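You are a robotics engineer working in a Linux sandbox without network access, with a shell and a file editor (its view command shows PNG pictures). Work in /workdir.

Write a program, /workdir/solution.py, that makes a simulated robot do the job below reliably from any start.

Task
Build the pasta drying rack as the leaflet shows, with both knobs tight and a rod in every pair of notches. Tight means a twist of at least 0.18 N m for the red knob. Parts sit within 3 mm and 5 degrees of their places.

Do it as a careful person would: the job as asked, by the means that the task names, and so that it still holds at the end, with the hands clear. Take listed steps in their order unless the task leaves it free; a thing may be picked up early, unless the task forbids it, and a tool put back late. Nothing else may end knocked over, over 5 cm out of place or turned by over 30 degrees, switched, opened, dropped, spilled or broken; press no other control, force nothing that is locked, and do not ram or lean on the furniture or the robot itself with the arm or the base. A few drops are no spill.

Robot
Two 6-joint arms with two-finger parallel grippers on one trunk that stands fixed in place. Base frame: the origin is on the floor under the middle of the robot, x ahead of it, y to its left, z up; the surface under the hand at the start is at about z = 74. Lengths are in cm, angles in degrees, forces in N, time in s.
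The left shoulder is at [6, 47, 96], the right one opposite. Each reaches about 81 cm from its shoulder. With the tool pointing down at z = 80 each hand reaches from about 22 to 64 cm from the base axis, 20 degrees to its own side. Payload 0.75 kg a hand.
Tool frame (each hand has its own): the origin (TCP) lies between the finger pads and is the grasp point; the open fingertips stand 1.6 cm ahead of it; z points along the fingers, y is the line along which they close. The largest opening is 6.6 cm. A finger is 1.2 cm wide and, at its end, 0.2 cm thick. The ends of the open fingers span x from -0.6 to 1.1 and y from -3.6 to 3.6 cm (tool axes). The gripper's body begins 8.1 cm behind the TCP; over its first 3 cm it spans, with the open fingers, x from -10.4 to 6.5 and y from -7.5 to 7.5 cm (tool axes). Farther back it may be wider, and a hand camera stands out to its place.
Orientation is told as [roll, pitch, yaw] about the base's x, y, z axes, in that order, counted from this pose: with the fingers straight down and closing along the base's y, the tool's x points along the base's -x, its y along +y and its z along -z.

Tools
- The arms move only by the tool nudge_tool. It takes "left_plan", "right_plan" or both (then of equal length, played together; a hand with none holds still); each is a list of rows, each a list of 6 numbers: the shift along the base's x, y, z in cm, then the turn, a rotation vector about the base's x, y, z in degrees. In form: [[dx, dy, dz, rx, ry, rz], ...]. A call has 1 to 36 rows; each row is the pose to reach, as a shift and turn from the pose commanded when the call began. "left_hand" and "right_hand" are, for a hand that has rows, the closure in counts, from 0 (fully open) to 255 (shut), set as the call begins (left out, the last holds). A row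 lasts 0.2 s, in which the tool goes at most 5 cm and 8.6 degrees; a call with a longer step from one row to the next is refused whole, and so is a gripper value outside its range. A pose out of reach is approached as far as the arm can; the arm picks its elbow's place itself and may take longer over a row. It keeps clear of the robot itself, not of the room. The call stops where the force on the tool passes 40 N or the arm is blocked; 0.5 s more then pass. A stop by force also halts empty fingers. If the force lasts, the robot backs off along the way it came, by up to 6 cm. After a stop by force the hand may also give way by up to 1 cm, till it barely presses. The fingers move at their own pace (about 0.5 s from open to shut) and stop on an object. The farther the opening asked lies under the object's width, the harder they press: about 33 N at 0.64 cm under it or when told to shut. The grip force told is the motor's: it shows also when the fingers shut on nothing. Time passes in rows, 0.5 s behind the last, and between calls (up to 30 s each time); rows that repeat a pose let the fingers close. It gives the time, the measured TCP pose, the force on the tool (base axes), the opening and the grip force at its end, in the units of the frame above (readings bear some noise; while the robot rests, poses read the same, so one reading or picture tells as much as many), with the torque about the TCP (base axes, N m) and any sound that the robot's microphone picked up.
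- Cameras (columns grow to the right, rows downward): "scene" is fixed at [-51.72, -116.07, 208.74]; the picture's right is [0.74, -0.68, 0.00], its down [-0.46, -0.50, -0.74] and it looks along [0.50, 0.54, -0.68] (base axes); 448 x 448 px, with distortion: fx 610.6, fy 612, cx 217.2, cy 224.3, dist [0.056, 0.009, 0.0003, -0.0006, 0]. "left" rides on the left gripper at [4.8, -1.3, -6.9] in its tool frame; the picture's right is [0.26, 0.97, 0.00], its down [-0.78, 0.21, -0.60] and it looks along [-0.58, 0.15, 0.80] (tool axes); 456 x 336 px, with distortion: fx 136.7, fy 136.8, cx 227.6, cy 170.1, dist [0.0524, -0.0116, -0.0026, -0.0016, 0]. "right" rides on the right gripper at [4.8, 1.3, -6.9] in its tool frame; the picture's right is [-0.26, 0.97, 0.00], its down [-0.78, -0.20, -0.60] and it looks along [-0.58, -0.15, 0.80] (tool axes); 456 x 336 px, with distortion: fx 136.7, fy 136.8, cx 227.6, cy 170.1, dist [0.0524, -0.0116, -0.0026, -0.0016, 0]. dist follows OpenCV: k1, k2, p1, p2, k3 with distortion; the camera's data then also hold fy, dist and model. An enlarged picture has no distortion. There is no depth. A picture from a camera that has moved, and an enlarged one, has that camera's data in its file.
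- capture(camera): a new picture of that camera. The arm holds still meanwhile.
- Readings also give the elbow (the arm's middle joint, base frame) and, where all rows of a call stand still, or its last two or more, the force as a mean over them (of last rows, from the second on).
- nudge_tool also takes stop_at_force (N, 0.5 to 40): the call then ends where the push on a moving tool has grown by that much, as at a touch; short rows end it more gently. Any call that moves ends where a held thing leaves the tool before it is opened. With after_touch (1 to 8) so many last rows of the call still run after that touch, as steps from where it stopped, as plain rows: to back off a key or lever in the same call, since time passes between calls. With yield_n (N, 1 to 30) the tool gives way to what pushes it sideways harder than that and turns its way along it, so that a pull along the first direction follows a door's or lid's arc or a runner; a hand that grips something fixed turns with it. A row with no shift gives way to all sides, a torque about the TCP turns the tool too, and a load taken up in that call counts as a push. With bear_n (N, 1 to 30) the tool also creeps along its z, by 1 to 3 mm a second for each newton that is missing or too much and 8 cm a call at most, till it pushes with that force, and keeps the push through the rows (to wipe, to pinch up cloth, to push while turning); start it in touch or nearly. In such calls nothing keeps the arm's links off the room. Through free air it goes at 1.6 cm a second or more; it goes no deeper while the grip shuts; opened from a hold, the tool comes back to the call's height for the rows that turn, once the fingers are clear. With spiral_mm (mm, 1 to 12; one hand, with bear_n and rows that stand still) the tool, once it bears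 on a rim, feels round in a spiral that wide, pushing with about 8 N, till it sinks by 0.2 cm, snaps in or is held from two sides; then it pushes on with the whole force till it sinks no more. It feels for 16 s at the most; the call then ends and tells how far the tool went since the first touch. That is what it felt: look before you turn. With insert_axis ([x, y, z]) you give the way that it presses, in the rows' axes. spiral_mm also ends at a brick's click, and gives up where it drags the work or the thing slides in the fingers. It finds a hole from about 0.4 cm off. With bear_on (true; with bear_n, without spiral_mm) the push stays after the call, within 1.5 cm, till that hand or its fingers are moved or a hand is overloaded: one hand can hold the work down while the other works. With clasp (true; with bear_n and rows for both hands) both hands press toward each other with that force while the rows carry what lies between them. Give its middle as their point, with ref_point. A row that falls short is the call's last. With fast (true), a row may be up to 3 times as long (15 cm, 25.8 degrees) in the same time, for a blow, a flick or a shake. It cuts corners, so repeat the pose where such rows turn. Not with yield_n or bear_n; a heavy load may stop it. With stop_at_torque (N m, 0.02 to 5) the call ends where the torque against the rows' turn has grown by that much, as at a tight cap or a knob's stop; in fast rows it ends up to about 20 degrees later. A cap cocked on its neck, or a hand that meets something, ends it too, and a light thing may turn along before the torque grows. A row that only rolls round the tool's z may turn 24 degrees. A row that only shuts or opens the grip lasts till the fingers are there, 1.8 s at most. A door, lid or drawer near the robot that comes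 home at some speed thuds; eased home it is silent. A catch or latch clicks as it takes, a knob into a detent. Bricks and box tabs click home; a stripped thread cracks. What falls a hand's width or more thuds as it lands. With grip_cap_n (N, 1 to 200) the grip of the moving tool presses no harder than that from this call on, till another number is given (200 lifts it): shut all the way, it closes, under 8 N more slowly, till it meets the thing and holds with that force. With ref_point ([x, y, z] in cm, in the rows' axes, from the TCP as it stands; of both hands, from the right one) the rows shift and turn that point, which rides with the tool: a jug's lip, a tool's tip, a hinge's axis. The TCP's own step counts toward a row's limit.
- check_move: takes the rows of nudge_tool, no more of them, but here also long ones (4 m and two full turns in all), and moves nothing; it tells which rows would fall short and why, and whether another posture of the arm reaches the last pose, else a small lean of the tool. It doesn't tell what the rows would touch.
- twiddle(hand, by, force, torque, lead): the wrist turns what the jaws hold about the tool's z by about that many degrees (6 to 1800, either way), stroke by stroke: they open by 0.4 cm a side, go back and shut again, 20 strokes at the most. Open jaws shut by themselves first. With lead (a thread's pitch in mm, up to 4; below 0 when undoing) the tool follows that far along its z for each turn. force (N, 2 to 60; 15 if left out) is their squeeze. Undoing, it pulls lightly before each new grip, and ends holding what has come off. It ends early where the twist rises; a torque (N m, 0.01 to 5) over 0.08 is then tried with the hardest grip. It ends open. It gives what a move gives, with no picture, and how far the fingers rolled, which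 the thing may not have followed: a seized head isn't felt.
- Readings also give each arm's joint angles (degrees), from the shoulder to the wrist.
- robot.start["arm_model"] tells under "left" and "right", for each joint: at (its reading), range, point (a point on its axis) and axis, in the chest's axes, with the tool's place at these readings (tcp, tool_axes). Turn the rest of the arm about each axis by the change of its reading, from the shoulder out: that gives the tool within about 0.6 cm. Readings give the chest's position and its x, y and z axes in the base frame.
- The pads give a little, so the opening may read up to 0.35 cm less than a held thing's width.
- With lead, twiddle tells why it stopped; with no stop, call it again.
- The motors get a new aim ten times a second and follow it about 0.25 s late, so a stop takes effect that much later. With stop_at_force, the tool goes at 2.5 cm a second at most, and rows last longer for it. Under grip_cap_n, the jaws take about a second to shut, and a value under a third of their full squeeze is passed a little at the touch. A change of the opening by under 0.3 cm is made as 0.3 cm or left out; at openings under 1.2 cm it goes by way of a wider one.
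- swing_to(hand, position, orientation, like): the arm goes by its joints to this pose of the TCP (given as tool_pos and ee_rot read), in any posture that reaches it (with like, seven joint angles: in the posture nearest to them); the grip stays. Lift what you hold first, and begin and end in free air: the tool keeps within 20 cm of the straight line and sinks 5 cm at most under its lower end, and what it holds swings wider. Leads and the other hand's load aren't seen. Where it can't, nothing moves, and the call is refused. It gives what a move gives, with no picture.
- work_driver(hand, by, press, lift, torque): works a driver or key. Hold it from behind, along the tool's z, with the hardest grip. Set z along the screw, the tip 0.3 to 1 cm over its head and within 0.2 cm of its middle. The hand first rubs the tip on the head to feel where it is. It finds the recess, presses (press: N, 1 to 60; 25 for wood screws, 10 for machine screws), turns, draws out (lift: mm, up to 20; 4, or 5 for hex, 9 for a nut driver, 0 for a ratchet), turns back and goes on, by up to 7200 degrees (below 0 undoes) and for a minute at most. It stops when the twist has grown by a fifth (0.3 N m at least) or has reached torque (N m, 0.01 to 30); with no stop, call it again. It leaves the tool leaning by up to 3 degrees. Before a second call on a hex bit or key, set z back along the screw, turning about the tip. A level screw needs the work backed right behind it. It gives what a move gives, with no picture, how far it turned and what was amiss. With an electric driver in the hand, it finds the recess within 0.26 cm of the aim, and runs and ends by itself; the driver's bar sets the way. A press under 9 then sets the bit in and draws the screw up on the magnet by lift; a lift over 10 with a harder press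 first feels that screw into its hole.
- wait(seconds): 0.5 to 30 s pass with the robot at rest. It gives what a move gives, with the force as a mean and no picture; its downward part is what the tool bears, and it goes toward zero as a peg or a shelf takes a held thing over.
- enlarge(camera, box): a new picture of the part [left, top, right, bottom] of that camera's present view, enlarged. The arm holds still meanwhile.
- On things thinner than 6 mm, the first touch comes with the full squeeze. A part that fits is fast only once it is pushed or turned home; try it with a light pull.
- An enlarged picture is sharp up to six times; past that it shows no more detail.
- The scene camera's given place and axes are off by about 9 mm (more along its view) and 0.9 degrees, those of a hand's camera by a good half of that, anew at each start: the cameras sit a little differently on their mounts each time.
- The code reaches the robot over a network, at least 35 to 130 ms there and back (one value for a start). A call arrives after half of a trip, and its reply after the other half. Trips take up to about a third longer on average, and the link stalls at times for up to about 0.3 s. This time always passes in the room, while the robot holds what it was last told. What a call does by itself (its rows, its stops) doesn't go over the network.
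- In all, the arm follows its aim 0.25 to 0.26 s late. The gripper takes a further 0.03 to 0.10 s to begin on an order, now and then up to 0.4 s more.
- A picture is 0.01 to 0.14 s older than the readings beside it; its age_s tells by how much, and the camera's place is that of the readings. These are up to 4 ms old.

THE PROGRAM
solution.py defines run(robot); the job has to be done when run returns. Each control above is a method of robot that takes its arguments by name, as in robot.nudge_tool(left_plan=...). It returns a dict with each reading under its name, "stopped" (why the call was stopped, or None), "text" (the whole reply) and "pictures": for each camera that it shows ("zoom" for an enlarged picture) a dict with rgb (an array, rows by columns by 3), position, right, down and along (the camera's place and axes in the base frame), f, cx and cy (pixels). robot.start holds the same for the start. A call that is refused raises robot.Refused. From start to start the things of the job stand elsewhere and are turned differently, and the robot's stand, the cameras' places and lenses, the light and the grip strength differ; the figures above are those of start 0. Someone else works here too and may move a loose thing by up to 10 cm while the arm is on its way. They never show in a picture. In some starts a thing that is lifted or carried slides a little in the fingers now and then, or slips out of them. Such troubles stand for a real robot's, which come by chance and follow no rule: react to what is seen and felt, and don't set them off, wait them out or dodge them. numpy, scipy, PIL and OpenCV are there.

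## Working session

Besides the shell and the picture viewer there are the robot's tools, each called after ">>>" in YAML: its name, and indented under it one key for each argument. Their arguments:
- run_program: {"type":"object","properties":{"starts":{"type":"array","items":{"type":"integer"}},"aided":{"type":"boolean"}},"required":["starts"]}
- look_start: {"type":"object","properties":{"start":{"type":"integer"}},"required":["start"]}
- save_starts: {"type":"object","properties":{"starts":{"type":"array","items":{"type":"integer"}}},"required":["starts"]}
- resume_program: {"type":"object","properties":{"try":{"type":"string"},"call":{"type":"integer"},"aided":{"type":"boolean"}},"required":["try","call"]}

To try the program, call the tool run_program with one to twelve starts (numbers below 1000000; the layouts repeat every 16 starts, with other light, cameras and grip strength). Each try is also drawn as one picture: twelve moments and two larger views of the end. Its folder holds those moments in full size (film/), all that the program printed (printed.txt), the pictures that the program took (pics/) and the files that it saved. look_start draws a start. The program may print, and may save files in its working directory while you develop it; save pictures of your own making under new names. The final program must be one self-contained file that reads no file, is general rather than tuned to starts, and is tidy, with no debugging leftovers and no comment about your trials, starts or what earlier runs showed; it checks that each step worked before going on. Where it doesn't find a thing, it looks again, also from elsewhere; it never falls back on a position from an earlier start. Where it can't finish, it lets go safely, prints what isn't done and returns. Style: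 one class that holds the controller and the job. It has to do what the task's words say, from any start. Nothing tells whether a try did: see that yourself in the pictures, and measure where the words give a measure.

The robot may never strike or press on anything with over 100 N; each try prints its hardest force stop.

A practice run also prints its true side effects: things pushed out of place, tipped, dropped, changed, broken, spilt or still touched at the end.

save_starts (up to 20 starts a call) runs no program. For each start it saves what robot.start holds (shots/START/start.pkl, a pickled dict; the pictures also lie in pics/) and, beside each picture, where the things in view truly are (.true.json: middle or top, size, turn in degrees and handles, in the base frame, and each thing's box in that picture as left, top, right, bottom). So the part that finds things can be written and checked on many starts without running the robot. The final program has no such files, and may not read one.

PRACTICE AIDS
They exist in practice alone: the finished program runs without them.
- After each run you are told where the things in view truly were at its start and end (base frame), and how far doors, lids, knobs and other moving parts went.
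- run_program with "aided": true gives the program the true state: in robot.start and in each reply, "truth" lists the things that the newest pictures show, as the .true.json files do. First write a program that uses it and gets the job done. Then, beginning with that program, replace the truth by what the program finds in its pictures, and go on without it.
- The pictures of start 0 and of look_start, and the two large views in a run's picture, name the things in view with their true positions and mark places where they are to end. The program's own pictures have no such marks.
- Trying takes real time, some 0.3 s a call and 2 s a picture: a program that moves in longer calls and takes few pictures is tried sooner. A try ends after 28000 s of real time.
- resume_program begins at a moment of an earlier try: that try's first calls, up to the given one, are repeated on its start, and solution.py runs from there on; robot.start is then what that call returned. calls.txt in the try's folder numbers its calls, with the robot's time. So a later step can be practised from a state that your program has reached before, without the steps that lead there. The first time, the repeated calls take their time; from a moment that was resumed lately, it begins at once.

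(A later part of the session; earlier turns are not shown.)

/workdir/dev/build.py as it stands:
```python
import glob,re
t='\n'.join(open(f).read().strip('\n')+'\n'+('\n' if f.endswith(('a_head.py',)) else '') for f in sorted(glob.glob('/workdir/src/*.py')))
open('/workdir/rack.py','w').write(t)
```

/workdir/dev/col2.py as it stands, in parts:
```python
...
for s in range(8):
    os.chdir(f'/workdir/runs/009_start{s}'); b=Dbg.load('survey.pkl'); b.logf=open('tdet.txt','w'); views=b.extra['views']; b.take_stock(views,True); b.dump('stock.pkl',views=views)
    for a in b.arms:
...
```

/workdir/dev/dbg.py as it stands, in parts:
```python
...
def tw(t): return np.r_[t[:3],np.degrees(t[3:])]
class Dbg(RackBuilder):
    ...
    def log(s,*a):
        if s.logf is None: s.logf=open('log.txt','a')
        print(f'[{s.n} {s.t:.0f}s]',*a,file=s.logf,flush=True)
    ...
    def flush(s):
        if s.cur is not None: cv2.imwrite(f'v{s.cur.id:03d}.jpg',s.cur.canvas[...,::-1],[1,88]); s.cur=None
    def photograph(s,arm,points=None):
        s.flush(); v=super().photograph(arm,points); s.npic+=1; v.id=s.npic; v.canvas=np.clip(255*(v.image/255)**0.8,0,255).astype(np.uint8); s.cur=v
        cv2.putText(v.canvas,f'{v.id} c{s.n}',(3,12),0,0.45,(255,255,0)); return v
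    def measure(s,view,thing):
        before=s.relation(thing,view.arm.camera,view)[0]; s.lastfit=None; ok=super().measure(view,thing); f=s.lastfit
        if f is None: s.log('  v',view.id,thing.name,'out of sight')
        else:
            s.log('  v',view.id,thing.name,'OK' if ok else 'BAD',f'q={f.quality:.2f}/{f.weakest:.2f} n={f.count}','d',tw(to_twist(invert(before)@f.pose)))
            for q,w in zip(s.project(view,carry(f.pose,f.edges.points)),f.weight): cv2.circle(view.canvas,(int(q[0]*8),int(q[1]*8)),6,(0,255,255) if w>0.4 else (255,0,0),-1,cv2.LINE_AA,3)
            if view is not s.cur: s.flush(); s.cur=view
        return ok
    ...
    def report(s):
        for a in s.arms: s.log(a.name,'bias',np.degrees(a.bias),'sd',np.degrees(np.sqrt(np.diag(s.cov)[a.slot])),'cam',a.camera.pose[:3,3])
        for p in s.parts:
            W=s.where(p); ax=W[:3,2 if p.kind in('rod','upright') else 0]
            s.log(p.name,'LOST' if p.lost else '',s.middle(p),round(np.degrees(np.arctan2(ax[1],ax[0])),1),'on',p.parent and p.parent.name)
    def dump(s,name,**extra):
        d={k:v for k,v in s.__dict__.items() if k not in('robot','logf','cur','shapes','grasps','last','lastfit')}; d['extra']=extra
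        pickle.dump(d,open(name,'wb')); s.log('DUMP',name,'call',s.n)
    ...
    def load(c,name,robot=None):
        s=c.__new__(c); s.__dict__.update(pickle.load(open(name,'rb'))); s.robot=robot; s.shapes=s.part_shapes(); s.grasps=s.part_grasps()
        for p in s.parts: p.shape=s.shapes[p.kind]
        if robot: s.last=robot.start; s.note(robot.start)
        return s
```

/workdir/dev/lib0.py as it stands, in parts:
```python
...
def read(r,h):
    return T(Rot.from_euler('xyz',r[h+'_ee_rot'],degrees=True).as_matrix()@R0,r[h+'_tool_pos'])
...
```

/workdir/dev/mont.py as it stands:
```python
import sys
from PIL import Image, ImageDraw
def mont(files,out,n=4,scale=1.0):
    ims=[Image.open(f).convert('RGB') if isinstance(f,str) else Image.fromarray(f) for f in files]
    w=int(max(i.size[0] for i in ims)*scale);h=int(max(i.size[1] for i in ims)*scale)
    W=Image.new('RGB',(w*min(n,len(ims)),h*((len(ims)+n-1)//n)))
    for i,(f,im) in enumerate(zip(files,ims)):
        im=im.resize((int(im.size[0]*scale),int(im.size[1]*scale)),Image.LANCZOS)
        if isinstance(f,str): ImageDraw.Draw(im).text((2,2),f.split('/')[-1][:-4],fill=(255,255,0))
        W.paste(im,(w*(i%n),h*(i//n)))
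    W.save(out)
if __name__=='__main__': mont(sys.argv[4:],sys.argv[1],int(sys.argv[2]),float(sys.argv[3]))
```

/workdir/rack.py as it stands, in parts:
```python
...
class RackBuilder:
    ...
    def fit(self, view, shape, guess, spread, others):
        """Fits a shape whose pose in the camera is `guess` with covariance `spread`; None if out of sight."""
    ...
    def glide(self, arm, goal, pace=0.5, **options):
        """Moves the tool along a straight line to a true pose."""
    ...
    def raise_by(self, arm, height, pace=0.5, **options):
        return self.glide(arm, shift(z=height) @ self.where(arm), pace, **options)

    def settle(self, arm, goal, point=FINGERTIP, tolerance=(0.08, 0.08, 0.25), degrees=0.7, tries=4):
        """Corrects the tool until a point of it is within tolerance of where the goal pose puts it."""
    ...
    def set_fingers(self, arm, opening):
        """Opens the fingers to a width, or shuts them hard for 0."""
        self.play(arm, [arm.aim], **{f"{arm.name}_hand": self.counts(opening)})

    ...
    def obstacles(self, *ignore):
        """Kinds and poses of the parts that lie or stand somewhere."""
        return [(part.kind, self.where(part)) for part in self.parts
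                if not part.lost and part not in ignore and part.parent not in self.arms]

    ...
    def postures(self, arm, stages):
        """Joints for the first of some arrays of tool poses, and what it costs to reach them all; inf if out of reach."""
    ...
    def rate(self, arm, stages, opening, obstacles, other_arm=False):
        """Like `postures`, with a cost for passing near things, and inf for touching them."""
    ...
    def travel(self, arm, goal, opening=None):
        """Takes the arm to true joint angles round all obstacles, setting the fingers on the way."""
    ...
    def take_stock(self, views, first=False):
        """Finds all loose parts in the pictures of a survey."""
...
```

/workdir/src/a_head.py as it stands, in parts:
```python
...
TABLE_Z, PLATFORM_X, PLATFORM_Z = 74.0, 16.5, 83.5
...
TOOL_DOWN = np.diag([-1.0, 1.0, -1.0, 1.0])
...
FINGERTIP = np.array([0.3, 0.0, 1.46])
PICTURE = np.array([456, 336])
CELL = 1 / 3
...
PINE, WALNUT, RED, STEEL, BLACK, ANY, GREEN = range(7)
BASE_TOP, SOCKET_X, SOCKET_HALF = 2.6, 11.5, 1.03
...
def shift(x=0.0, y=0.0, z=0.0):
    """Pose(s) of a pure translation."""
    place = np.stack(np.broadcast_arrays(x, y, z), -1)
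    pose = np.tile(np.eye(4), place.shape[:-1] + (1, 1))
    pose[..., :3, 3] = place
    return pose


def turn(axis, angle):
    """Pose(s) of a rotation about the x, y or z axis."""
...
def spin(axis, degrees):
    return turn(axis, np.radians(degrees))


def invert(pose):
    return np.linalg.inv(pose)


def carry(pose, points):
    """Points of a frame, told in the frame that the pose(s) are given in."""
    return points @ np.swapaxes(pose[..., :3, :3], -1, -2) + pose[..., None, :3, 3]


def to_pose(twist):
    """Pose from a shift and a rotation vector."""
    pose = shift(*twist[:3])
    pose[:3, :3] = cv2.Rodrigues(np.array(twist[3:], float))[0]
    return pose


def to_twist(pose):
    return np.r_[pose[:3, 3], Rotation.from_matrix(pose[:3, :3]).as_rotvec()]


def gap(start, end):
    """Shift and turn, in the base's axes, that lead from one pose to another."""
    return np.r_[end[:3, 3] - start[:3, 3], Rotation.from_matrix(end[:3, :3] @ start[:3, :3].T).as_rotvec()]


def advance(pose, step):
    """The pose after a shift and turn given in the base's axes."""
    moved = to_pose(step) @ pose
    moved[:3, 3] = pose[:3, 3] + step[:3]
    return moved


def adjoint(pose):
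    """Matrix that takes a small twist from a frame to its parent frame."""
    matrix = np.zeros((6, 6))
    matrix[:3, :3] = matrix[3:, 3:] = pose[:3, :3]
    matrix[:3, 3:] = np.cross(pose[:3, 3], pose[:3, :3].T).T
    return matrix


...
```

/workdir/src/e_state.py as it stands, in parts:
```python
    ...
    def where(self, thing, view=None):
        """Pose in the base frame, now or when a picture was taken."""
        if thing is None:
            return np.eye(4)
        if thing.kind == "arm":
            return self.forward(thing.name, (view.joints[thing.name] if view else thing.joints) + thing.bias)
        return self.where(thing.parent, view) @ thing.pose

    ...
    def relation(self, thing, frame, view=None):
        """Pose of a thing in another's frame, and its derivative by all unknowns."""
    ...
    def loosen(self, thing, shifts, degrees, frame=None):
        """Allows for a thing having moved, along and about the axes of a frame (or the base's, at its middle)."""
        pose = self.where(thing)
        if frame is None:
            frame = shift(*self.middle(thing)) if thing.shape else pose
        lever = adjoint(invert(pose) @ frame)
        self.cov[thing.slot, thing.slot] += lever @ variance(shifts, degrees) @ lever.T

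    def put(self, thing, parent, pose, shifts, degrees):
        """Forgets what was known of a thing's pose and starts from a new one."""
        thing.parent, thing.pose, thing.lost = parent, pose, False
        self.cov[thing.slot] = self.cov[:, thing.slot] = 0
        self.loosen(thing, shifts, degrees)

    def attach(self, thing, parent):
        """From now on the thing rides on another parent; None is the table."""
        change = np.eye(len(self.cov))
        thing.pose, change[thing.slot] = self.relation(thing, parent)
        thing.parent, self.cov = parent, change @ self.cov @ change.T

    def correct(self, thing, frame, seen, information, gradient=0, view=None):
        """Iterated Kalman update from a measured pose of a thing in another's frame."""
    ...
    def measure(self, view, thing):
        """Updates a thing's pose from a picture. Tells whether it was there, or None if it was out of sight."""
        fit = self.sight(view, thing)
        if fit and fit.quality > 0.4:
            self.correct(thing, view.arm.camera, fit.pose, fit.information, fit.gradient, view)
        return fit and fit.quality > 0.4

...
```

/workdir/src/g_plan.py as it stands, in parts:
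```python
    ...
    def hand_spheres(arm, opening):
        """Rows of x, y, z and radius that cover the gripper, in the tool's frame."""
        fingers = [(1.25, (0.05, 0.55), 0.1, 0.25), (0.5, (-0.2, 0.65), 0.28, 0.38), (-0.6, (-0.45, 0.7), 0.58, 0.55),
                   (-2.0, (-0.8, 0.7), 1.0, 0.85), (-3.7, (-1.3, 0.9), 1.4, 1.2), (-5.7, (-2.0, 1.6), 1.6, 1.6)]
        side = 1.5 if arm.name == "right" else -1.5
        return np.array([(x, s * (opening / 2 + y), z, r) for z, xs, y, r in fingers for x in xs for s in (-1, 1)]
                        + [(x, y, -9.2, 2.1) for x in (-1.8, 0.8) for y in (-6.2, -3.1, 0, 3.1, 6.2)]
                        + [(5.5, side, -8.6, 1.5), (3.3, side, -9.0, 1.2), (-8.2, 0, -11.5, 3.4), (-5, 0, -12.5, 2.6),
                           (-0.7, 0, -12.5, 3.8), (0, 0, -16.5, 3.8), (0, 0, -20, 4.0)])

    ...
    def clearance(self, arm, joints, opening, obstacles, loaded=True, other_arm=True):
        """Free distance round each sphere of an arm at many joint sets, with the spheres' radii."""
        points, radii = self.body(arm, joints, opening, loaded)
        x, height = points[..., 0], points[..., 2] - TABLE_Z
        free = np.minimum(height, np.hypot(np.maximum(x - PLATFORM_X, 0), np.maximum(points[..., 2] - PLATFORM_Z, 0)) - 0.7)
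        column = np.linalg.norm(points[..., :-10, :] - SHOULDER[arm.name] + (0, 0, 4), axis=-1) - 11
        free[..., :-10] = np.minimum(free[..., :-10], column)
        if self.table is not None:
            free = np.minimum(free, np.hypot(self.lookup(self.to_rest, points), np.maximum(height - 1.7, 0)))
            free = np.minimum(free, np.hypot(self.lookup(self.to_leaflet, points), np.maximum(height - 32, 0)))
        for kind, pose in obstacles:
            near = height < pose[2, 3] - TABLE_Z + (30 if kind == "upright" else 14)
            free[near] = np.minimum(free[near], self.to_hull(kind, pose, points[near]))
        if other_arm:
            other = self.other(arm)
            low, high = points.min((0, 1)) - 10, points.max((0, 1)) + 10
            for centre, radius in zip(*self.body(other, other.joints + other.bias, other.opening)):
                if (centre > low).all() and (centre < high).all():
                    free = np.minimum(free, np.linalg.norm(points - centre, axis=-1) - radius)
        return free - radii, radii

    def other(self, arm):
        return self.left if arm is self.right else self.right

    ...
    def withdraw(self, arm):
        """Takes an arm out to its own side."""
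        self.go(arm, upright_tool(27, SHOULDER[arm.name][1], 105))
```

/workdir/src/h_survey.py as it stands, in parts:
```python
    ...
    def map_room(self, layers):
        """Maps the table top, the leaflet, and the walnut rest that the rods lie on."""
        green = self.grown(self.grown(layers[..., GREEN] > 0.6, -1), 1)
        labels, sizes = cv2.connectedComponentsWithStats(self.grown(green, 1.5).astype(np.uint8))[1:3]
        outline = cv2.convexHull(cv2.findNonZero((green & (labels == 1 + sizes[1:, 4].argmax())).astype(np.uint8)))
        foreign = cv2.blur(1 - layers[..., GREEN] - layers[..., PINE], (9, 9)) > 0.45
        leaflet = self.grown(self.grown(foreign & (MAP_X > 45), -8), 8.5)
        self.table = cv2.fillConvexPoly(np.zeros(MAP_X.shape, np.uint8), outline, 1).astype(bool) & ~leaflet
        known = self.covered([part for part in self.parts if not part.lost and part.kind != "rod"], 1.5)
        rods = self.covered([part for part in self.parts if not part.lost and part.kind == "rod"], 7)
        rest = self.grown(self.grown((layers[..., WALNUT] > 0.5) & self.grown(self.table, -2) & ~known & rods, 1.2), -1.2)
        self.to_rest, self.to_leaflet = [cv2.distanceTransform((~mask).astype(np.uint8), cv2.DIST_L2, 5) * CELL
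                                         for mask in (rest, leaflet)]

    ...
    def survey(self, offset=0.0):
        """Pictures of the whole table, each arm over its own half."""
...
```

```bash
cd /workdir; cat > src/i_grasp.py <<'E'
    # ------------------------------------------------------------------ grasping

    @staticmethod
    def part_grasps():
        """Ways to hold each kind of part, as tool poses in its frame. From `final` ones it can be fitted."""
        def ways(frames, stations, depth, width, play, cost=0.0, final=False, yaws=(0, 180), pitches=(-20, 0, 20)):
            return [(frame @ shift(x, 0, -depth) @ spin("z", yaw) @ spin("y", pitch) @ TOOL_DOWN @ shift(*-FINGERTIP),
                     width, width + play, cost + abs(pitch) / 40, final)
                    for frame in np.reshape(frames, (-1, 4, 4)) for x in stations for yaw in yaws for pitch in pitches]

        round_rod, round_post = [spin("z", np.arange(0, 360, step)) @ spin("y", -90) for step in (30, 90)]
        round_bearer = shift(z=0.9) @ spin("x", (0, 180, 90, 270))
        round_knob = spin("z", np.arange(0, 180, 30)) @ shift(z=1.1)
        knob_sides = spin("z", np.arange(0, 360, 30)) @ shift(z=1.0) @ spin("y", 90)
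        halves, walls = spin("z", (0, 180)), (-10.2, -7.4, -4.6, 4.6, 7.4, 10.2)
        table = {
            "base": ways(halves @ shift(0, 5.45, 3.05), (0,), 0.42, 0.6, 2.2, pitches=(-10, 0, 10))
            + ways(halves @ shift(13.3, 0, BASE_TOP) @ spin("z", 90), (0,), 0.9, 1.47, 1.6, 1, pitches=(-20, -10, 0, 10, 20)),
            "tray": ways(halves @ shift(0, 4.85, 1.8), (-3,), 1.2, 0.1, 2.4, 0, True, yaws=(0,))
            + ways(halves @ shift(0, 4.85, 1.8), (3,), 1.2, 0.1, 2.4, 0, True, yaws=(180,))
            + ways(halves @ shift(8.85, 0, 1.8) @ spin("z", 90), (0,), 1.2, 0.1, 2.4, 3),
            "upright": ways(round_post, (4.3,), 0.7, 2.6, 2.0, 0, True, yaws=(0,), pitches=(15, 21, 27))
            + ways(round_post, (2.5, 8.5, 14.5), 0.7, 2.6, 2.0, 1),
            "bearer": ways(round_bearer[0], (1,), 0.6, 2.6, 2.0, 0, True, yaws=(0,))
            + ways(round_bearer[0], (-1,), 0.6, 2.6, 2.0, 0, True, yaws=(180,))
            + ways(round_bearer[:2], walls, 0.6, 2.6, 2.0, 2) + ways(round_bearer[2:], (-1.7, 1.7, *walls), 0.8, 1.8, 2.0, 2),
            "knob": ways(round_knob, (0,), 0.6, 3.0, 2.0, 0, True, pitches=(0,))
            + ways(round_knob, (0,), 0.6, 3.0, 2.0, 1, pitches=(-20, 20))
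            + ways(round_knob @ spin("x", 180), (0,), 0.3, 3.0, 2.0, 2) + ways(knob_sides, (0,), 0.5, 3.0, 2.0, 2),
            "rod": ways(round_rod, (-7.3,), 1.0, 1.0, 1.6, 0, True, yaws=(0,))
            + ways(round_rod, (7.3,), 1.0, 1.0, 1.6, 0, True, yaws=(180,))
            + ways(round_rod, (-3.5, 0, 3.5), 1.0, 1.0, 1.6, 0.5) + ways(round_rod, (-11.7, -7.3, -3.5, 0, 3.5, 7.3, 11.7), 0.52, 1.0, 1.6, 2)}
        names = ("poses", "width", "opening", "cost", "final")
        return {kind: SimpleNamespace(**dict(zip(names, map(np.array, zip(*rows))))) for kind, rows in table.items()}

    def reframe(self, part, change):
        """Describes a symmetric part by an equivalent pose."""
        matrix = np.eye(len(self.cov))
        matrix[part.slot, part.slot] = adjoint(invert(change))
        part.pose, self.cov = part.pose @ change, matrix @ self.cov @ matrix.T

    def level(self, part):
        """Turns the frame of a lying round part about its axis until its x points up."""
        up = self.where(part)[2]
        if part.kind in ("rod", "knob") and abs(up[2]) < 0.7:
            self.reframe(part, turn("z", np.arctan2(up[1], up[0])))

    def pickings(self, arm, kind, pose, obstacles):
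        """What each grasp costs for taking a part from where it lies; inf if it can't be done."""
        grasps = self.grasps[kind]
        poses, cost = pose @ grasps.poses, np.full(len(grasps.cost), np.inf)
        index = np.flatnonzero(poses[:, 2, 2] < -0.4)
        poses = poses[index]
        cost[index] = self.rate(arm, [poses @ shift(z=-APPROACH), poses, shift(z=5) @ poses], grasps.opening[index], obstacles)[1]
        cost[index] += 6 * (1 + poses[:, 2, 2])
        return cost + grasps.cost

    def close_on(self, arm, part, index):
        """From the approach pose of a grasp, goes in and shuts the fingers. Tells whether they hold its width."""
        grasps = self.grasps[part.kind]
        goal = self.where(part) @ grasps.poses[index]
        self.settle(arm, goal @ shift(z=-2.5), tolerance=(0.25, 0.25, 0.4), degrees=1.5, tries=2)
        self.glide(arm, goal, 0.4)
        self.settle(arm, goal, tolerance=(0.25, 0.25, 0.15), degrees=1.5, tries=1)
        self.set_fingers(arm, 0)
        return -0.5 < arm.opening - grasps.width[index] < 0.3

    def take_up(self, arm, part, index):
        """Notes that a part now rides in a hand, centred between the fingers."""
        hold, nominal = self.relation(arm, part)[0], self.grasps[part.kind].poses[index]
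        miss = to_twist(invert(nominal) @ hold) * (1, 0, 1, 0, 1, 0)
        self.put(part, arm, invert(nominal @ to_pose(miss)), 0.01, 0.01)
        self.loosen(part, (0.25, 0.06, 0.25), (2, 3, 1), self.where(arm))
        arm.load = part

    def in_hand(self, arm):
        """Measures the load in the fingers, allowing for some slip. Tells whether it is still there."""
        self.loosen(arm.load, (0.1, 0.02, 0.1), (0.7, 1.5, 0.3), self.where(arm))
        return self.measure(self.photograph(arm, carry(self.where(arm), NEAR_FINGERS)), arm.load)

    def pick(self, arm, part, index):
        """Takes a part by one of its grasps. Tells whether it is held."""
        grasps = self.grasps[part.kind]
        goal = self.where(part) @ grasps.poses[index]
        self.travel(arm, self.postures(arm, [goal[None] @ shift(z=-APPROACH), goal[None]])[0][0, 0], grasps.opening[index])
        self.loosen(part, (0.3, 0.3, 0.01), (0.01, 0.01, 1.5))
        if not self.measure(self.photograph(arm), part):
            return False
        if not self.close_on(arm, part, index):
            return False
        self.take_up(arm, part, index)
        return True

    def let_go(self, arm, parent=None):
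        """Opens the fingers a little and draws them back."""
        part = arm.load
        self.attach(part, parent)
        arm.load = None
        self.set_fingers(arm, arm.opening + 1.2)
        self.glide(arm, self.where(arm) @ shift(z=-APPROACH))
E
python3 - <<'E'
p='/workdir/src/a_head.py'; t=open(p).read()
t=t.replace("PICTURE = np","NEAR_FINGERS = np.array([(7, -5, 1), (7, 5, 1), (-1, -4, 1), (-1, 4, 1)])\nAPPROACH = 6.0\nPICTURE = np")
open(p,'w').write(t)
p='/workdir/src/e_state.py'; t=open(p).read()
t=t.replace("""        if fit and fit.quality > 0.4:
            self.correct(thing, view.arm.camera, fit.pose, fit.information, fit.gradient, view)
        return fit and fit.quality > 0.4""","""        good = fit and fit.quality > 0.4 and fit.weakest > 0.2
        if good:
            self.correct(thing, view.arm.camera, fit.pose, fit.information, fit.gradient, view)
        return good""")
open(p,'w').write(t)
E
python3 dev/build.py; cd dev; cat > t1.py <<'E'
from dbg import *
for s in range(8):
    os.chdir(f'/workdir/runs/009_start{s}'); b=Dbg.load('survey.pkl'); b.logf=open('tdet.txt','w'); b.take_stock(b.extra['views'],True); b.dump('stock.pkl')
    out=[]; t=time.time()
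    for p in b.parts:
        b.level(p); g=b.grasps[p.kind]; o=''
        for a in b.arms:
            c=b.pickings(a,p.kind,b.where(p),b.obstacles(p)); o+=' %s%.0f/%.0f'%(a.name[0],c.min(),c[g.final].min() if g.final.any() else c[:12].min())
        out.append(p.name[:3]+o.replace('inf','-'))
    print(s,b.n,'%.1f'%(time.time()-t),' |'.join(out))
E
python3 t1.py
```

```text
0 20 0.2 bas r0/0 l2/- |tra r0/0 l-/- |upr r1/1 l-/- |upr r1/1 l-/- |bea r-/- l-/- |bea r0/0 l2/2 |kno r1/1 l-/- |kno r1/1 l-/- |rod r-/- l0/0 |rod r4/- l2/- |rod r-/- l6/- |rod r-/- l0/0 |rod r-/- l0/0 |rod r-/- l3/- |rod r-/- l0/0 |rod r-/- l3/-
1 20 0.4 bas r0/0 l2/- |tra r0/0 l-/- |upr r1/1 l-/- |upr r1/1 l-/- |bea r1/1 l3/3 |bea r1/1 l1/1 |kno r0/0 l-/- |kno r1/1 l-/- |rod r-/- l2/- |rod r4/- l2/- |rod r-/- l2/- |rod r-/- l0/0 |rod r-/- l0/0 |rod r-/- l0/0 |rod r-/- l2/- |rod r-/- l3/-
2 20 0.2 bas r2/- l-/- |tra r0/0 l-/- |upr r1/1 l-/- |upr r1/1 l-/- |bea r0/0 l4/5 |bea r0/0 l2/2 |kno r0/0 l-/- |kno r0/0 l-/- |rod r-/- l2/- |rod r-/- l0/0 |rod r-/- l0/0 |rod r-/- l0/0 |rod r6/- l2/- |rod r-/- l3/- |rod r-/- l3/- |rod r-/- l0/0
3 20 0.2 bas r0/0 l-/- |tra r0/0 l-/- |upr r2/3 l-/- |upr r2/2 l-/- |bea r0/0 l-/- |bea r0/0 l4/- |kno r0/0 l-/- |kno r0/0 l-/- |rod r-/- l3/- |rod r4/- l3/- |rod r-/- l0/0 |rod r-/- l0/0 |rod r-/- l0/0 |rod r-/- l0/0 |rod r-/- l1/1 |rod r-/- l2/-
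4 20 0.3 bas r0/0 l3/- |tra r0/0 l-/- |upr r1/1 l-/- |upr r1/1 l-/- |bea r0/0 l4/- |bea r2/2 l-/- |kno r1/1 l-/- |kno r1/1 l-/- |rod r7/- l2/- |rod r-/- l0/0 |rod r4/- l2/- |rod r-/- l2/3 |rod r-/- l0/0 |rod r-/- l0/0 |rod r-/- l2/- |rod r-/- l2/-
5 20 0.4 bas r0/0 l3/- |tra r0/0 l-/- |upr r1/1 l-/- |upr r1/1 l-/- |bea r0/0 l2/2 |bea r-/- l-/- |kno r1/1 l-/- |kno r2/2 l-/- |rod r-/- l0/0 |rod r4/- l2/- |rod r-/- l0/0 |rod r-/- l2/- |rod r-/- l1/1 |rod r-/- l2/- |rod r-/- l3/- |rod r-/- l0/0
6 20 0.3 bas r2/2 l0/0 |tra r0/0 l-/- |upr r1/1 l-/- |upr r1/1 l-/- |bea r1/1 l1/1 |bea r-/- l-/- |kno r0/0 l3/- |kno r1/1 l-/- |rod r-/- l0/0 |rod r-/- l2/- |rod r-/- l0/0 |rod r-/- l3/- |rod r-/- l2/- |rod r-/- l0/0 |rod r-/- l0/0 |rod r-/- l2/-
7 20 0.3 bas r0/0 l-/- |tra r1/1 l-/- |upr r1/1 l-/- |upr r1/1 l-/- |bea r0/0 l-/- |bea r0/0 l3/3 |kno r0/0 l-/- |kno r0/0 l-/- |rod r4/- l1/1 |rod r4/- l4/- |rod r3/- l4/- |rod r-/- l1/1 |rod r-/- l0/0 |rod r-/- l1/1 |rod r-/- l0/0 |rod r-/- l2/-
```

```bash
cd /workdir/dev; python3 tdet.py 009_start{1,4,5,6} >/dev/null; python3 - <<'E'
from dbg import *
b=Dbg.load('/workdir/runs/009_start5/stock.pkl')
for p in b.parts[8:]:
    b.level(p); W=b.where(p); c=b.pickings(b.left,'rod',W,b.obstacles(p)); print(W[:3,3],W[:3,2],c.min())
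E
```

```text
[37.19 22.27 75.45] [-1.    0.03  0.  ] 0.4029249086003556
[36.78  9.42 75.7 ] [-1.    0.03  0.  ] 2.1943780913447193
[37.11 19.06 75.43] [-1.    0.03  0.  ] 0.3905417341165158
[36.88 12.59 75.74] [-1.    0.03  0.01] 2.1171837850323962
[37.01 15.84 75.42] [-1.    0.03 -0.  ] 0.5650272942720748
[37.49 31.89 75.51] [-1.    0.03  0.  ] 2.1945118738675666
[45.96 39.93 74.74] [ 1.    0.07 -0.  ] 2.8339525589142682
[37.31 25.48 75.47] [-1.    0.03  0.  ] 0.2960640697794669
```

View /workdir/pics/m1.png

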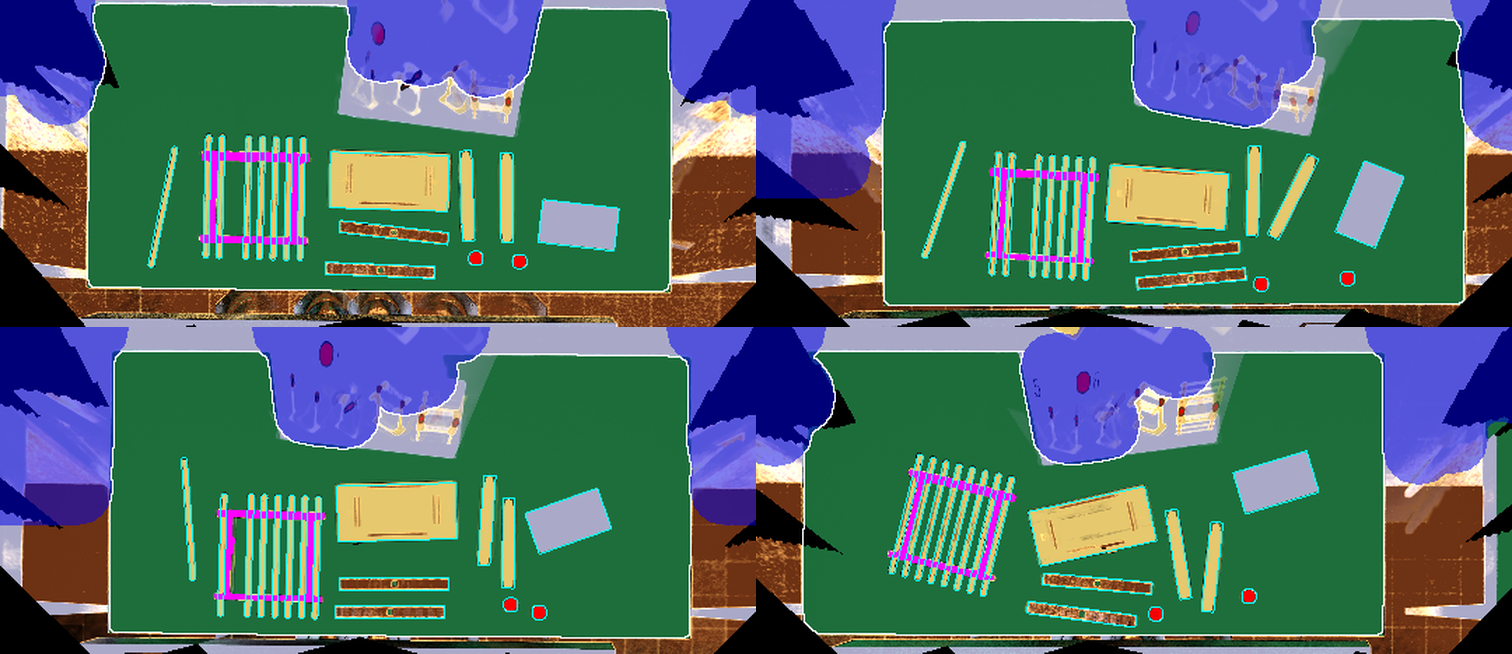

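```bash
cd /workdir; python3 - <<'E'
def sub(p,a,b):
    t=open(p).read(); assert a in t,(p,a); open(p,'w').write(t.replace(a,b))
sub('src/h_survey.py',"cv2.blur(1 - layers[..., GREEN] - layers[..., PINE], (9, 9)) > 0.45","cv2.blur(layers[..., GREEN], (9, 9)) < 0.3")
sub('src/g_plan.py',"[(x, y, -9.2, 2.1) for x in (-1.8, 0.8) for y in (-6.2, -3.1, 0, 3.1, 6.2)]","[(x, y, -9.8, 1.8) for x in (-1.8, 0.8) for y in (-6.1, -3.1, 0, 3.1, 6.1)]")
sub('src/g_plan.py',"np.maximum(points[..., 2] - PLATFORM_Z, 0)) - 0.7)","np.maximum(points[..., 2] - PLATFORM_Z, 0)) - 0.2)")
sub('src/i_grasp.py',"""ways(round_bearer[0], (1,), 0.6, 2.6, 2.0, 0, True, yaws=(0,))
            + ways(round_bearer[0], (-1,), 0.6, 2.6, 2.0, 0, True, yaws=(180,))""","""ways(halves @ round_bearer[0], (1,), 0.55, 2.6, 2.0, 0, True, yaws=(0,))
            + ways(halves @ round_bearer[0], (1,), 0.0, 2.6, 2.0, 1, True, yaws=(0,))""")
sub('src/i_grasp.py',"ways(round_rod, (-3.5, 0, 3.5), 1.0, 1.0, 1.6, 0.5)","ways(round_rod, (-3.5, 0, 3.5), 1.0, 1.0, 1.6, 0.5) + ways(round_rod, (-11.7, 11.7), 1.0, 1.0, 1.6, 1.5)\n           ")
E
cat > dev/ed.py <<'E'
def sub(p,a,b):
    p='/workdir/src/'+p+'.py' if '/' not in p else p
    t=open(p).read(); assert a in t,(p,a); open(p,'w').write(t.replace(a,b))
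E
python3 dev/build.py; cd dev; python3 t1.py | cut -c1-250; python3 tdet.py 009_start{1,4,5,6} >/dev/null
cat > ../solution.py <<'E'
import sys; sys.path.insert(0,'/workdir/dev')
from dbg import *
def run(robot):
    b=Dbg(robot)
    try:
        b.take_stock(b.survey(),True); b.report(); b.dump('stock.pkl')
        base=b.parts[0]; g=b.grasps['base']
        cs=[b.pickings(a,'base',b.where(base),b.obstacles(base)) for a in b.arms]
        if os.getcwd()[-1] in '25': cs=[c+(g.width<1)*9 for c in cs]
        k=int(cs[1].min()+1<cs[0].min()); arm=b.arms[k]; i=cs[k].argmin()
        b.withdraw(b.other(arm))
        b.log('grasp',arm.name,i,g.width[i]); ok=b.pick(arm,base,i); b.log('picked',ok,arm.opening)
        b.in_hand(arm); B=b.where(base); b.log('B',tw(to_twist(B)))
        for step in ([0,0,0,0,0,15],[-2.5,0,0,0,0,0],[0,-3,0,0,0,0],[0,0,0,0,0,-15]):
            goal=advance(b.where(base),np.r_[step[:3],np.radians(step[3:])]); b.glide(arm,goal@invert(base.pose),0.3,free=False)
            b.log('model',tw(gap(goal,b.where(base)))); b.loosen(base,(0.2,0.2,0.1),(1,1,6),b.where(arm)); b.measure(b.photograph(arm),base); b.log('seen',tw(gap(goal,b.where(base))))
        b.raise_by(arm,2,0.3,free=False); b.loosen(base,(0.2,0.2,0.3),(6,6,2),b.where(arm)); b.measure(b.photograph(arm),base); b.log('lifted',tw(to_twist(b.where(base))),arm.opening)
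        b.raise_by(arm,-2,0.3,free=False)
        b.let_go(arm); b.photograph(arm)
    except Exception: b.log(traceback.format_exc())
    b.flush()
E
```

```text
0 20 0.2 bas r0/0 l2/- |tra r0/0 l-/- |upr r1/1 l-/- |upr r1/1 l-/- |bea r2/2 l5/- |bea r0/0 l2/2 |kno r1/1 l-/- |kno r1/1 l-/- |rod r-/- l0/0 |rod r4/- l2/- |rod r-/- l6/- |rod r-/- l0/0 |rod r-/- l0/0 |rod r-/- l3/- |rod r-/- l0/0 |rod r-/- l3/-
1 20 0.3 bas r0/0 l2/- |tra r0/0 l-/- |upr r1/1 l-/- |upr r1/1 l-/- |bea r0/0 l3/3 |bea r0/0 l1/1 |kno r0/0 l-/- |kno r1/1 l-/- |rod r-/- l2/- |rod r4/- l2/- |rod r-/- l2/- |rod r-/- l0/0 |rod r-/- l0/0 |rod r-/- l0/0 |rod r-/- l2/- |rod r-/- l3/-
2 20 0.3 bas r2/- l-/- |tra r0/0 l-/- |upr r1/1 l-/- |upr r1/1 l-/- |bea r0/0 l4/5 |bea r0/0 l2/2 |kno r0/0 l-/- |kno r0/0 l-/- |rod r-/- l2/- |rod r-/- l0/0 |rod r-/- l0/0 |rod r-/- l0/0 |rod r6/- l2/- |rod r-/- l3/- |rod r-/- l3/- |rod r-/- l0/0
3 20 0.3 bas r0/0 l-/- |tra r0/0 l-/- |upr r2/3 l-/- |upr r2/2 l-/- |bea r0/0 l-/- |bea r0/0 l4/6 |kno r0/0 l-/- |kno r0/0 l-/- |rod r-/- l3/- |rod r4/- l3/- |rod r-/- l0/0 |rod r-/- l0/0 |rod r-/- l0/0 |rod r-/- l0/0 |rod r-/- l1/1 |rod r-/- l2/-
4 20 0.3 bas r0/0 l3/- |tra r0/0 l-/- |upr r1/1 l-/- |upr r1/1 l-/- |bea r0/0 l4/- |bea r0/0 l5/- |kno r1/1 l-/- |kno r1/1 l-/- |rod r6/- l2/- |rod r-/- l0/0 |rod r3/- l2/- |rod r-/- l2/3 |rod r-/- l0/0 |rod r-/- l0/0 |rod r-/- l2/- |rod r-/- l2/-
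5 20 0.3 bas r0/0 l3/- |tra r0/0 l-/- |upr r1/1 l-/- |upr r1/1 l-/- |bea r0/0 l2/2 |bea r1/1 l2/2 |kno r1/1 l-/- |kno r2/2 l-/- |rod r-/- l0/0 |rod r4/- l2/- |rod r-/- l0/0 |rod r-/- l2/- |rod r-/- l1/1 |rod r-/- l2/- |rod r-/- l3/- |rod r-/- l0/0
6 20 0.3 bas r2/2 l0/0 |tra r0/0 l-/- |upr r1/1 l-/- |upr r1/1 l-/- |bea r1/1 l0/0 |bea r4/4 l2/2 |kno r0/0 l3/- |kno r1/1 l-/- |rod r-/- l0/0 |rod r-/- l2/- |rod r-/- l0/0 |rod r-/- l2/- |rod r-/- l2/- |rod r-/- l0/0 |rod r-/- l0/0 |rod r-/- l2/-
7 20 0.3 bas r0/0 l-/- |tra r1/1 l-/- |upr r1/1 l-/- |upr r1/1 l-/- |bea r0/0 l-/- |bea r0/0 l3/3 |kno r0/0 l-/- |kno r0/0 l-/- |rod r4/- l1/1 |rod r4/- l3/- |rod r3/- l4/- |rod r-/- l1/1 |rod r-/- l0/0 |rod r-/- l1/1 |rod r-/- l0/0 |rod r-/- l2/-
```

>>> run_program:
  starts: [0,2,5,6]

```text
start 0: the program ran to its end; ended at 47 s after 41 calls; force stops 0; side effects: none; picture: runs/010_start0/film.png
truly, at the start (base frame, cm): rack base middle [47.5, -8.9, 75.5], turned -83.0 degrees; flour tray middle [40.9, -53.6, 74.9], turned -103.0 degrees; square upright middle [34.9, -30.6, 75.3], turned -80.0 degrees; notched bearer middle [23.1, -11.3, 74.9], turned -89.0 degrees; square upright middle [42.8, -36.5, 75.3], turned -90.0 degrees; notched bearer middle [31.5, -9.8, 74.9], turned 84.0 degrees; drying rod middle [45.7, 39.5, 74.7], turned -170.0 degrees; drying rod middle [44.0, 28.8, 75.6], turned -2.0 degrees; drying rod middle [43.9, 25.6, 75.6], turned -2.0 degrees; drying rod middle [43.8, 22.4, 75.6], turned -2.0 degrees; drying rod middle [43.7, 19.2, 75.6], turned -2.0 degrees; drying rod middle [43.6, 16.0, 75.6], turned -2.0 degrees; drying rod middle [43.5, 12.8, 75.6], turned -2.0 degrees; drying rod middle [43.5, 9.6, 75.6], turned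 -2.0 degrees; red knob middle [28.8, -51.2, 75.1], turned 162.0 degrees; red knob middle [27.1, -46.1, 75.1], turned -177.0 degrees
truly, at the end (base frame, cm): rack base middle [44.7, -11.8, 75.5], turned -81.0 degrees; flour tray middle [40.9, -53.6, 74.9], turned -103.0 degrees; square upright middle [34.9, -30.6, 75.3], turned -80.0 degrees; notched bearer middle [23.1, -11.3, 74.9], turned -89.0 degrees; square upright middle [42.8, -36.5, 75.3], turned -90.0 degrees; notched bearer middle [31.5, -9.8, 74.9], turned 84.0 degrees; drying rod middle [45.7, 39.5, 74.7], turned -170.0 degrees; drying rod middle [44.0, 28.8, 75.6], turned -2.0 degrees; drying rod middle [43.9, 25.6, 75.6], turned -2.0 degrees; drying rod middle [43.8, 22.4, 75.6], turned -2.0 degrees; drying rod middle [43.7, 19.2, 75.6], turned -2.0 degrees; drying rod middle [43.6, 16.0, 75.6], turned -2.0 degrees; drying rod middle [43.5, 12.8, 75.6], turned -2.0 degrees; drying rod middle [43.5, 9.6, 75.6], turned -2.0 degrees; red knob middle [28.8, -51.2, 75.1], turned 162.0 degrees; red knob middle [27.1, -46.1, 75.1], turned -177.0 degrees

start 2: the program ran to its end; ended at 49 s after 41 calls; force stops 0; side effects: none; picture: runs/010_start2/film.png
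truly, at the start (base frame, cm): rack base middle [58.6, -6.7, 75.5], turned 87.0 degrees; flour tray middle [50.6, -48.8, 74.9], turned 166.0 degrees; square upright middle [53.2, -25.7, 75.3], turned -98.0 degrees; notched bearer middle [29.2, -9.8, 74.9], turned -94.0 degrees; square upright middle [51.8, -35.6, 75.3], turned -99.0 degrees; notched bearer middle [37.7, -11.2, 74.9], turned -85.0 degrees; drying rod middle [54.8, 45.4, 74.7], turned 171.0 degrees; drying rod middle [44.0, 34.5, 75.6], turned 0.0 degrees; drying rod middle [44.0, 31.3, 75.6], turned 0.0 degrees; drying rod middle [44.0, 28.1, 75.6], turned 0.0 degrees; drying rod middle [44.0, 24.9, 75.6], turned 0.0 degrees; drying rod middle [44.0, 21.7, 75.6], turned 0.0 degrees; drying rod middle [39.1, 11.4, 74.7], turned 0.0 degrees; drying rod middle [44.0, 15.3, 75.6], turned 0.0 degrees; red knob middle [46.0, -18.2, 75.1], turned 46.0 degrees; red knob middle [36.8, -34.1, 75.1], turned -7.0 degrees
truly, at the end (base frame, cm): rack base middle [56.2, -9.1, 75.5], turned 85.0 degrees; flour tray middle [50.6, -48.8, 74.9], turned 166.0 degrees; square upright middle [53.2, -25.7, 75.3], turned -97.0 degrees; notched bearer middle [29.2, -9.8, 74.9], turned -94.0 degrees; square upright middle [51.8, -35.6, 75.3], turned -99.0 degrees; notched bearer middle [37.7, -11.2, 74.9], turned -85.0 degrees; drying rod middle [54.8, 45.4, 74.7], turned 171.0 degrees; drying rod middle [44.0, 34.5, 75.6], turned 0.0 degrees; drying rod middle [44.0, 31.3, 75.6], turned 0.0 degrees; drying rod middle [44.0, 28.1, 75.6], turned 0.0 degrees; drying rod middle [44.0, 24.9, 75.6], turned 0.0 degrees; drying rod middle [44.0, 21.7, 75.6], turned 0.0 degrees; drying rod middle [39.1, 11.4, 74.7], turned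 0.0 degrees; drying rod middle [44.0, 15.3, 75.6], turned 0.0 degrees; red knob middle [46.0, -18.2, 75.1], turned 46.0 degrees; red knob middle [36.8, -34.1, 75.1], turned -7.0 degrees

start 5: the program ran to its end; ended at 48 s after 41 calls; force stops 0; side effects: none; picture: runs/010_start5/film.png
truly, at the start (base frame, cm): rack base middle [47.8, -9.2, 75.5], turned -88.0 degrees; flour tray middle [46.1, -50.0, 74.9], turned -70.0 degrees; square upright middle [46.4, -30.7, 75.3], turned -93.0 degrees; notched bearer middle [24.0, -7.8, 74.9], turned -89.0 degrees; square upright middle [40.9, -35.8, 75.3], turned -90.0 degrees; notched bearer middle [30.7, -8.8, 74.9], turned -89.0 degrees; drying rod middle [37.3, 32.1, 75.6], turned -1.0 degrees; drying rod middle [45.7, 40.2, 74.7], turned -175.0 degrees; drying rod middle [37.1, 25.7, 75.6], turned -1.0 degrees; drying rod middle [37.1, 22.5, 75.6], turned -1.0 degrees; drying rod middle [37.0, 19.3, 75.6], turned -1.0 degrees; drying rod middle [36.9, 16.1, 75.6], turned -1.0 degrees; drying rod middle [36.9, 12.9, 75.6], turned -1.0 degrees; drying rod middle [36.8, 9.7, 75.6], turned -1.0 degrees; red knob middle [25.9, -36.5, 75.1], turned -164.0 degrees; red knob middle [24.2, -43.2, 75.1], turned -142.0 degrees
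truly, at the end (base frame, cm): rack base middle [46.0, -11.3, 75.5], turned -90.0 degrees; flour tray middle [46.1, -50.0, 74.9], turned -70.0 degrees; square upright middle [46.4, -30.7, 75.3], turned -93.0 degrees; notched bearer middle [24.0, -7.8, 74.9], turned -89.0 degrees; square upright middle [40.9, -35.8, 75.3], turned -90.0 degrees; notched bearer middle [30.7, -8.8, 74.9], turned -89.0 degrees; drying rod middle [37.3, 32.1, 75.6], turned -1.0 degrees; drying rod middle [45.7, 40.2, 74.7], turned -175.0 degrees; drying rod middle [37.1, 25.7, 75.6], turned -1.0 degrees; drying rod middle [37.1, 22.5, 75.6], turned -1.0 degrees; drying rod middle [37.0, 19.3, 75.6], turned -1.0 degrees; drying rod middle [36.9, 16.1, 75.6], turned -1.0 degrees; drying rod middle [36.9, 12.9, 75.6], turned -1.0 degrees; drying rod middle [36.8, 9.7, 75.6], turned -1.0 degrees; red knob middle [25.9, -36.5, 75.1], turned -164.0 degrees; red knob middle [24.2, -43.2, 75.1], turned -142.0 degrees

start 6: the program ran to its end; ended at 47 s after 41 calls; force stops 0; side effects: none; picture: runs/010_start6/film.png
truly, at the start (base frame, cm): rack base middle [44.4, 4.7, 75.5], turned -77.0 degrees; flour tray middle [54.9, -38.9, 74.9], turned 107.0 degrees; square upright middle [38.0, -15.7, 75.3], turned -81.0 degrees; notched bearer middle [23.3, 7.3, 74.9], turned -97.0 degrees; square upright middle [34.9, -23.8, 75.3], turned -96.0 degrees; notched bearer middle [30.6, 3.6, 74.9], turned -95.0 degrees; drying rod middle [47.2, 49.1, 75.6], turned -14.0 degrees; drying rod middle [46.4, 46.0, 75.6], turned -14.0 degrees; drying rod middle [45.6, 42.9, 75.6], turned -14.0 degrees; drying rod middle [44.9, 39.8, 75.6], turned -14.0 degrees; drying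 rod middle [44.1, 36.7, 75.6], turned -14.0 degrees; drying rod middle [43.4, 33.6, 75.6], turned -14.0 degrees; drying rod middle [42.6, 30.5, 75.6], turned -14.0 degrees; drying rod middle [41.8, 27.4, 75.6], turned -14.0 degrees; red knob middle [23.4, -10.4, 75.1], turned 8.0 degrees; red knob middle [27.7, -32.5, 75.1], turned 135.0 degrees
truly, at the end (base frame, cm): rack base middle [43.1, 3.8, 75.5], turned -76.0 degrees; flour tray middle [54.9, -38.9, 74.9], turned 107.0 degrees; square upright middle [38.0, -15.7, 75.3], turned -81.0 degrees; notched bearer middle [23.3, 7.3, 74.9], turned -97.0 degrees; square upright middle [34.9, -23.8, 75.3], turned -96.0 degrees; notched bearer middle [29.9, 3.5, 74.9], turned -90.0 degrees; drying rod middle [47.2, 49.1, 75.6], turned -14.0 degrees; drying rod middle [46.4, 46.0, 75.6], turned -14.0 degrees; drying rod middle [45.6, 42.9, 75.6], turned -14.0 degrees; drying rod middle [44.9, 39.8, 75.6], turned -14.0 degrees; drying rod middle [44.1, 36.7, 75.6], turned -14.0 degrees; drying rod middle [43.4, 33.6, 75.6], turned -14.0 degrees; drying rod middle [42.6, 30.5, 75.6], turned -14.0 degrees; drying rod middle [41.8, 27.4, 75.6], turned -14.0 degrees; red knob middle [23.4, -10.4, 75.1], turned 8.0 degrees; red knob middle [27.7, -32.5, 75.1], turned 135.0 degrees
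```

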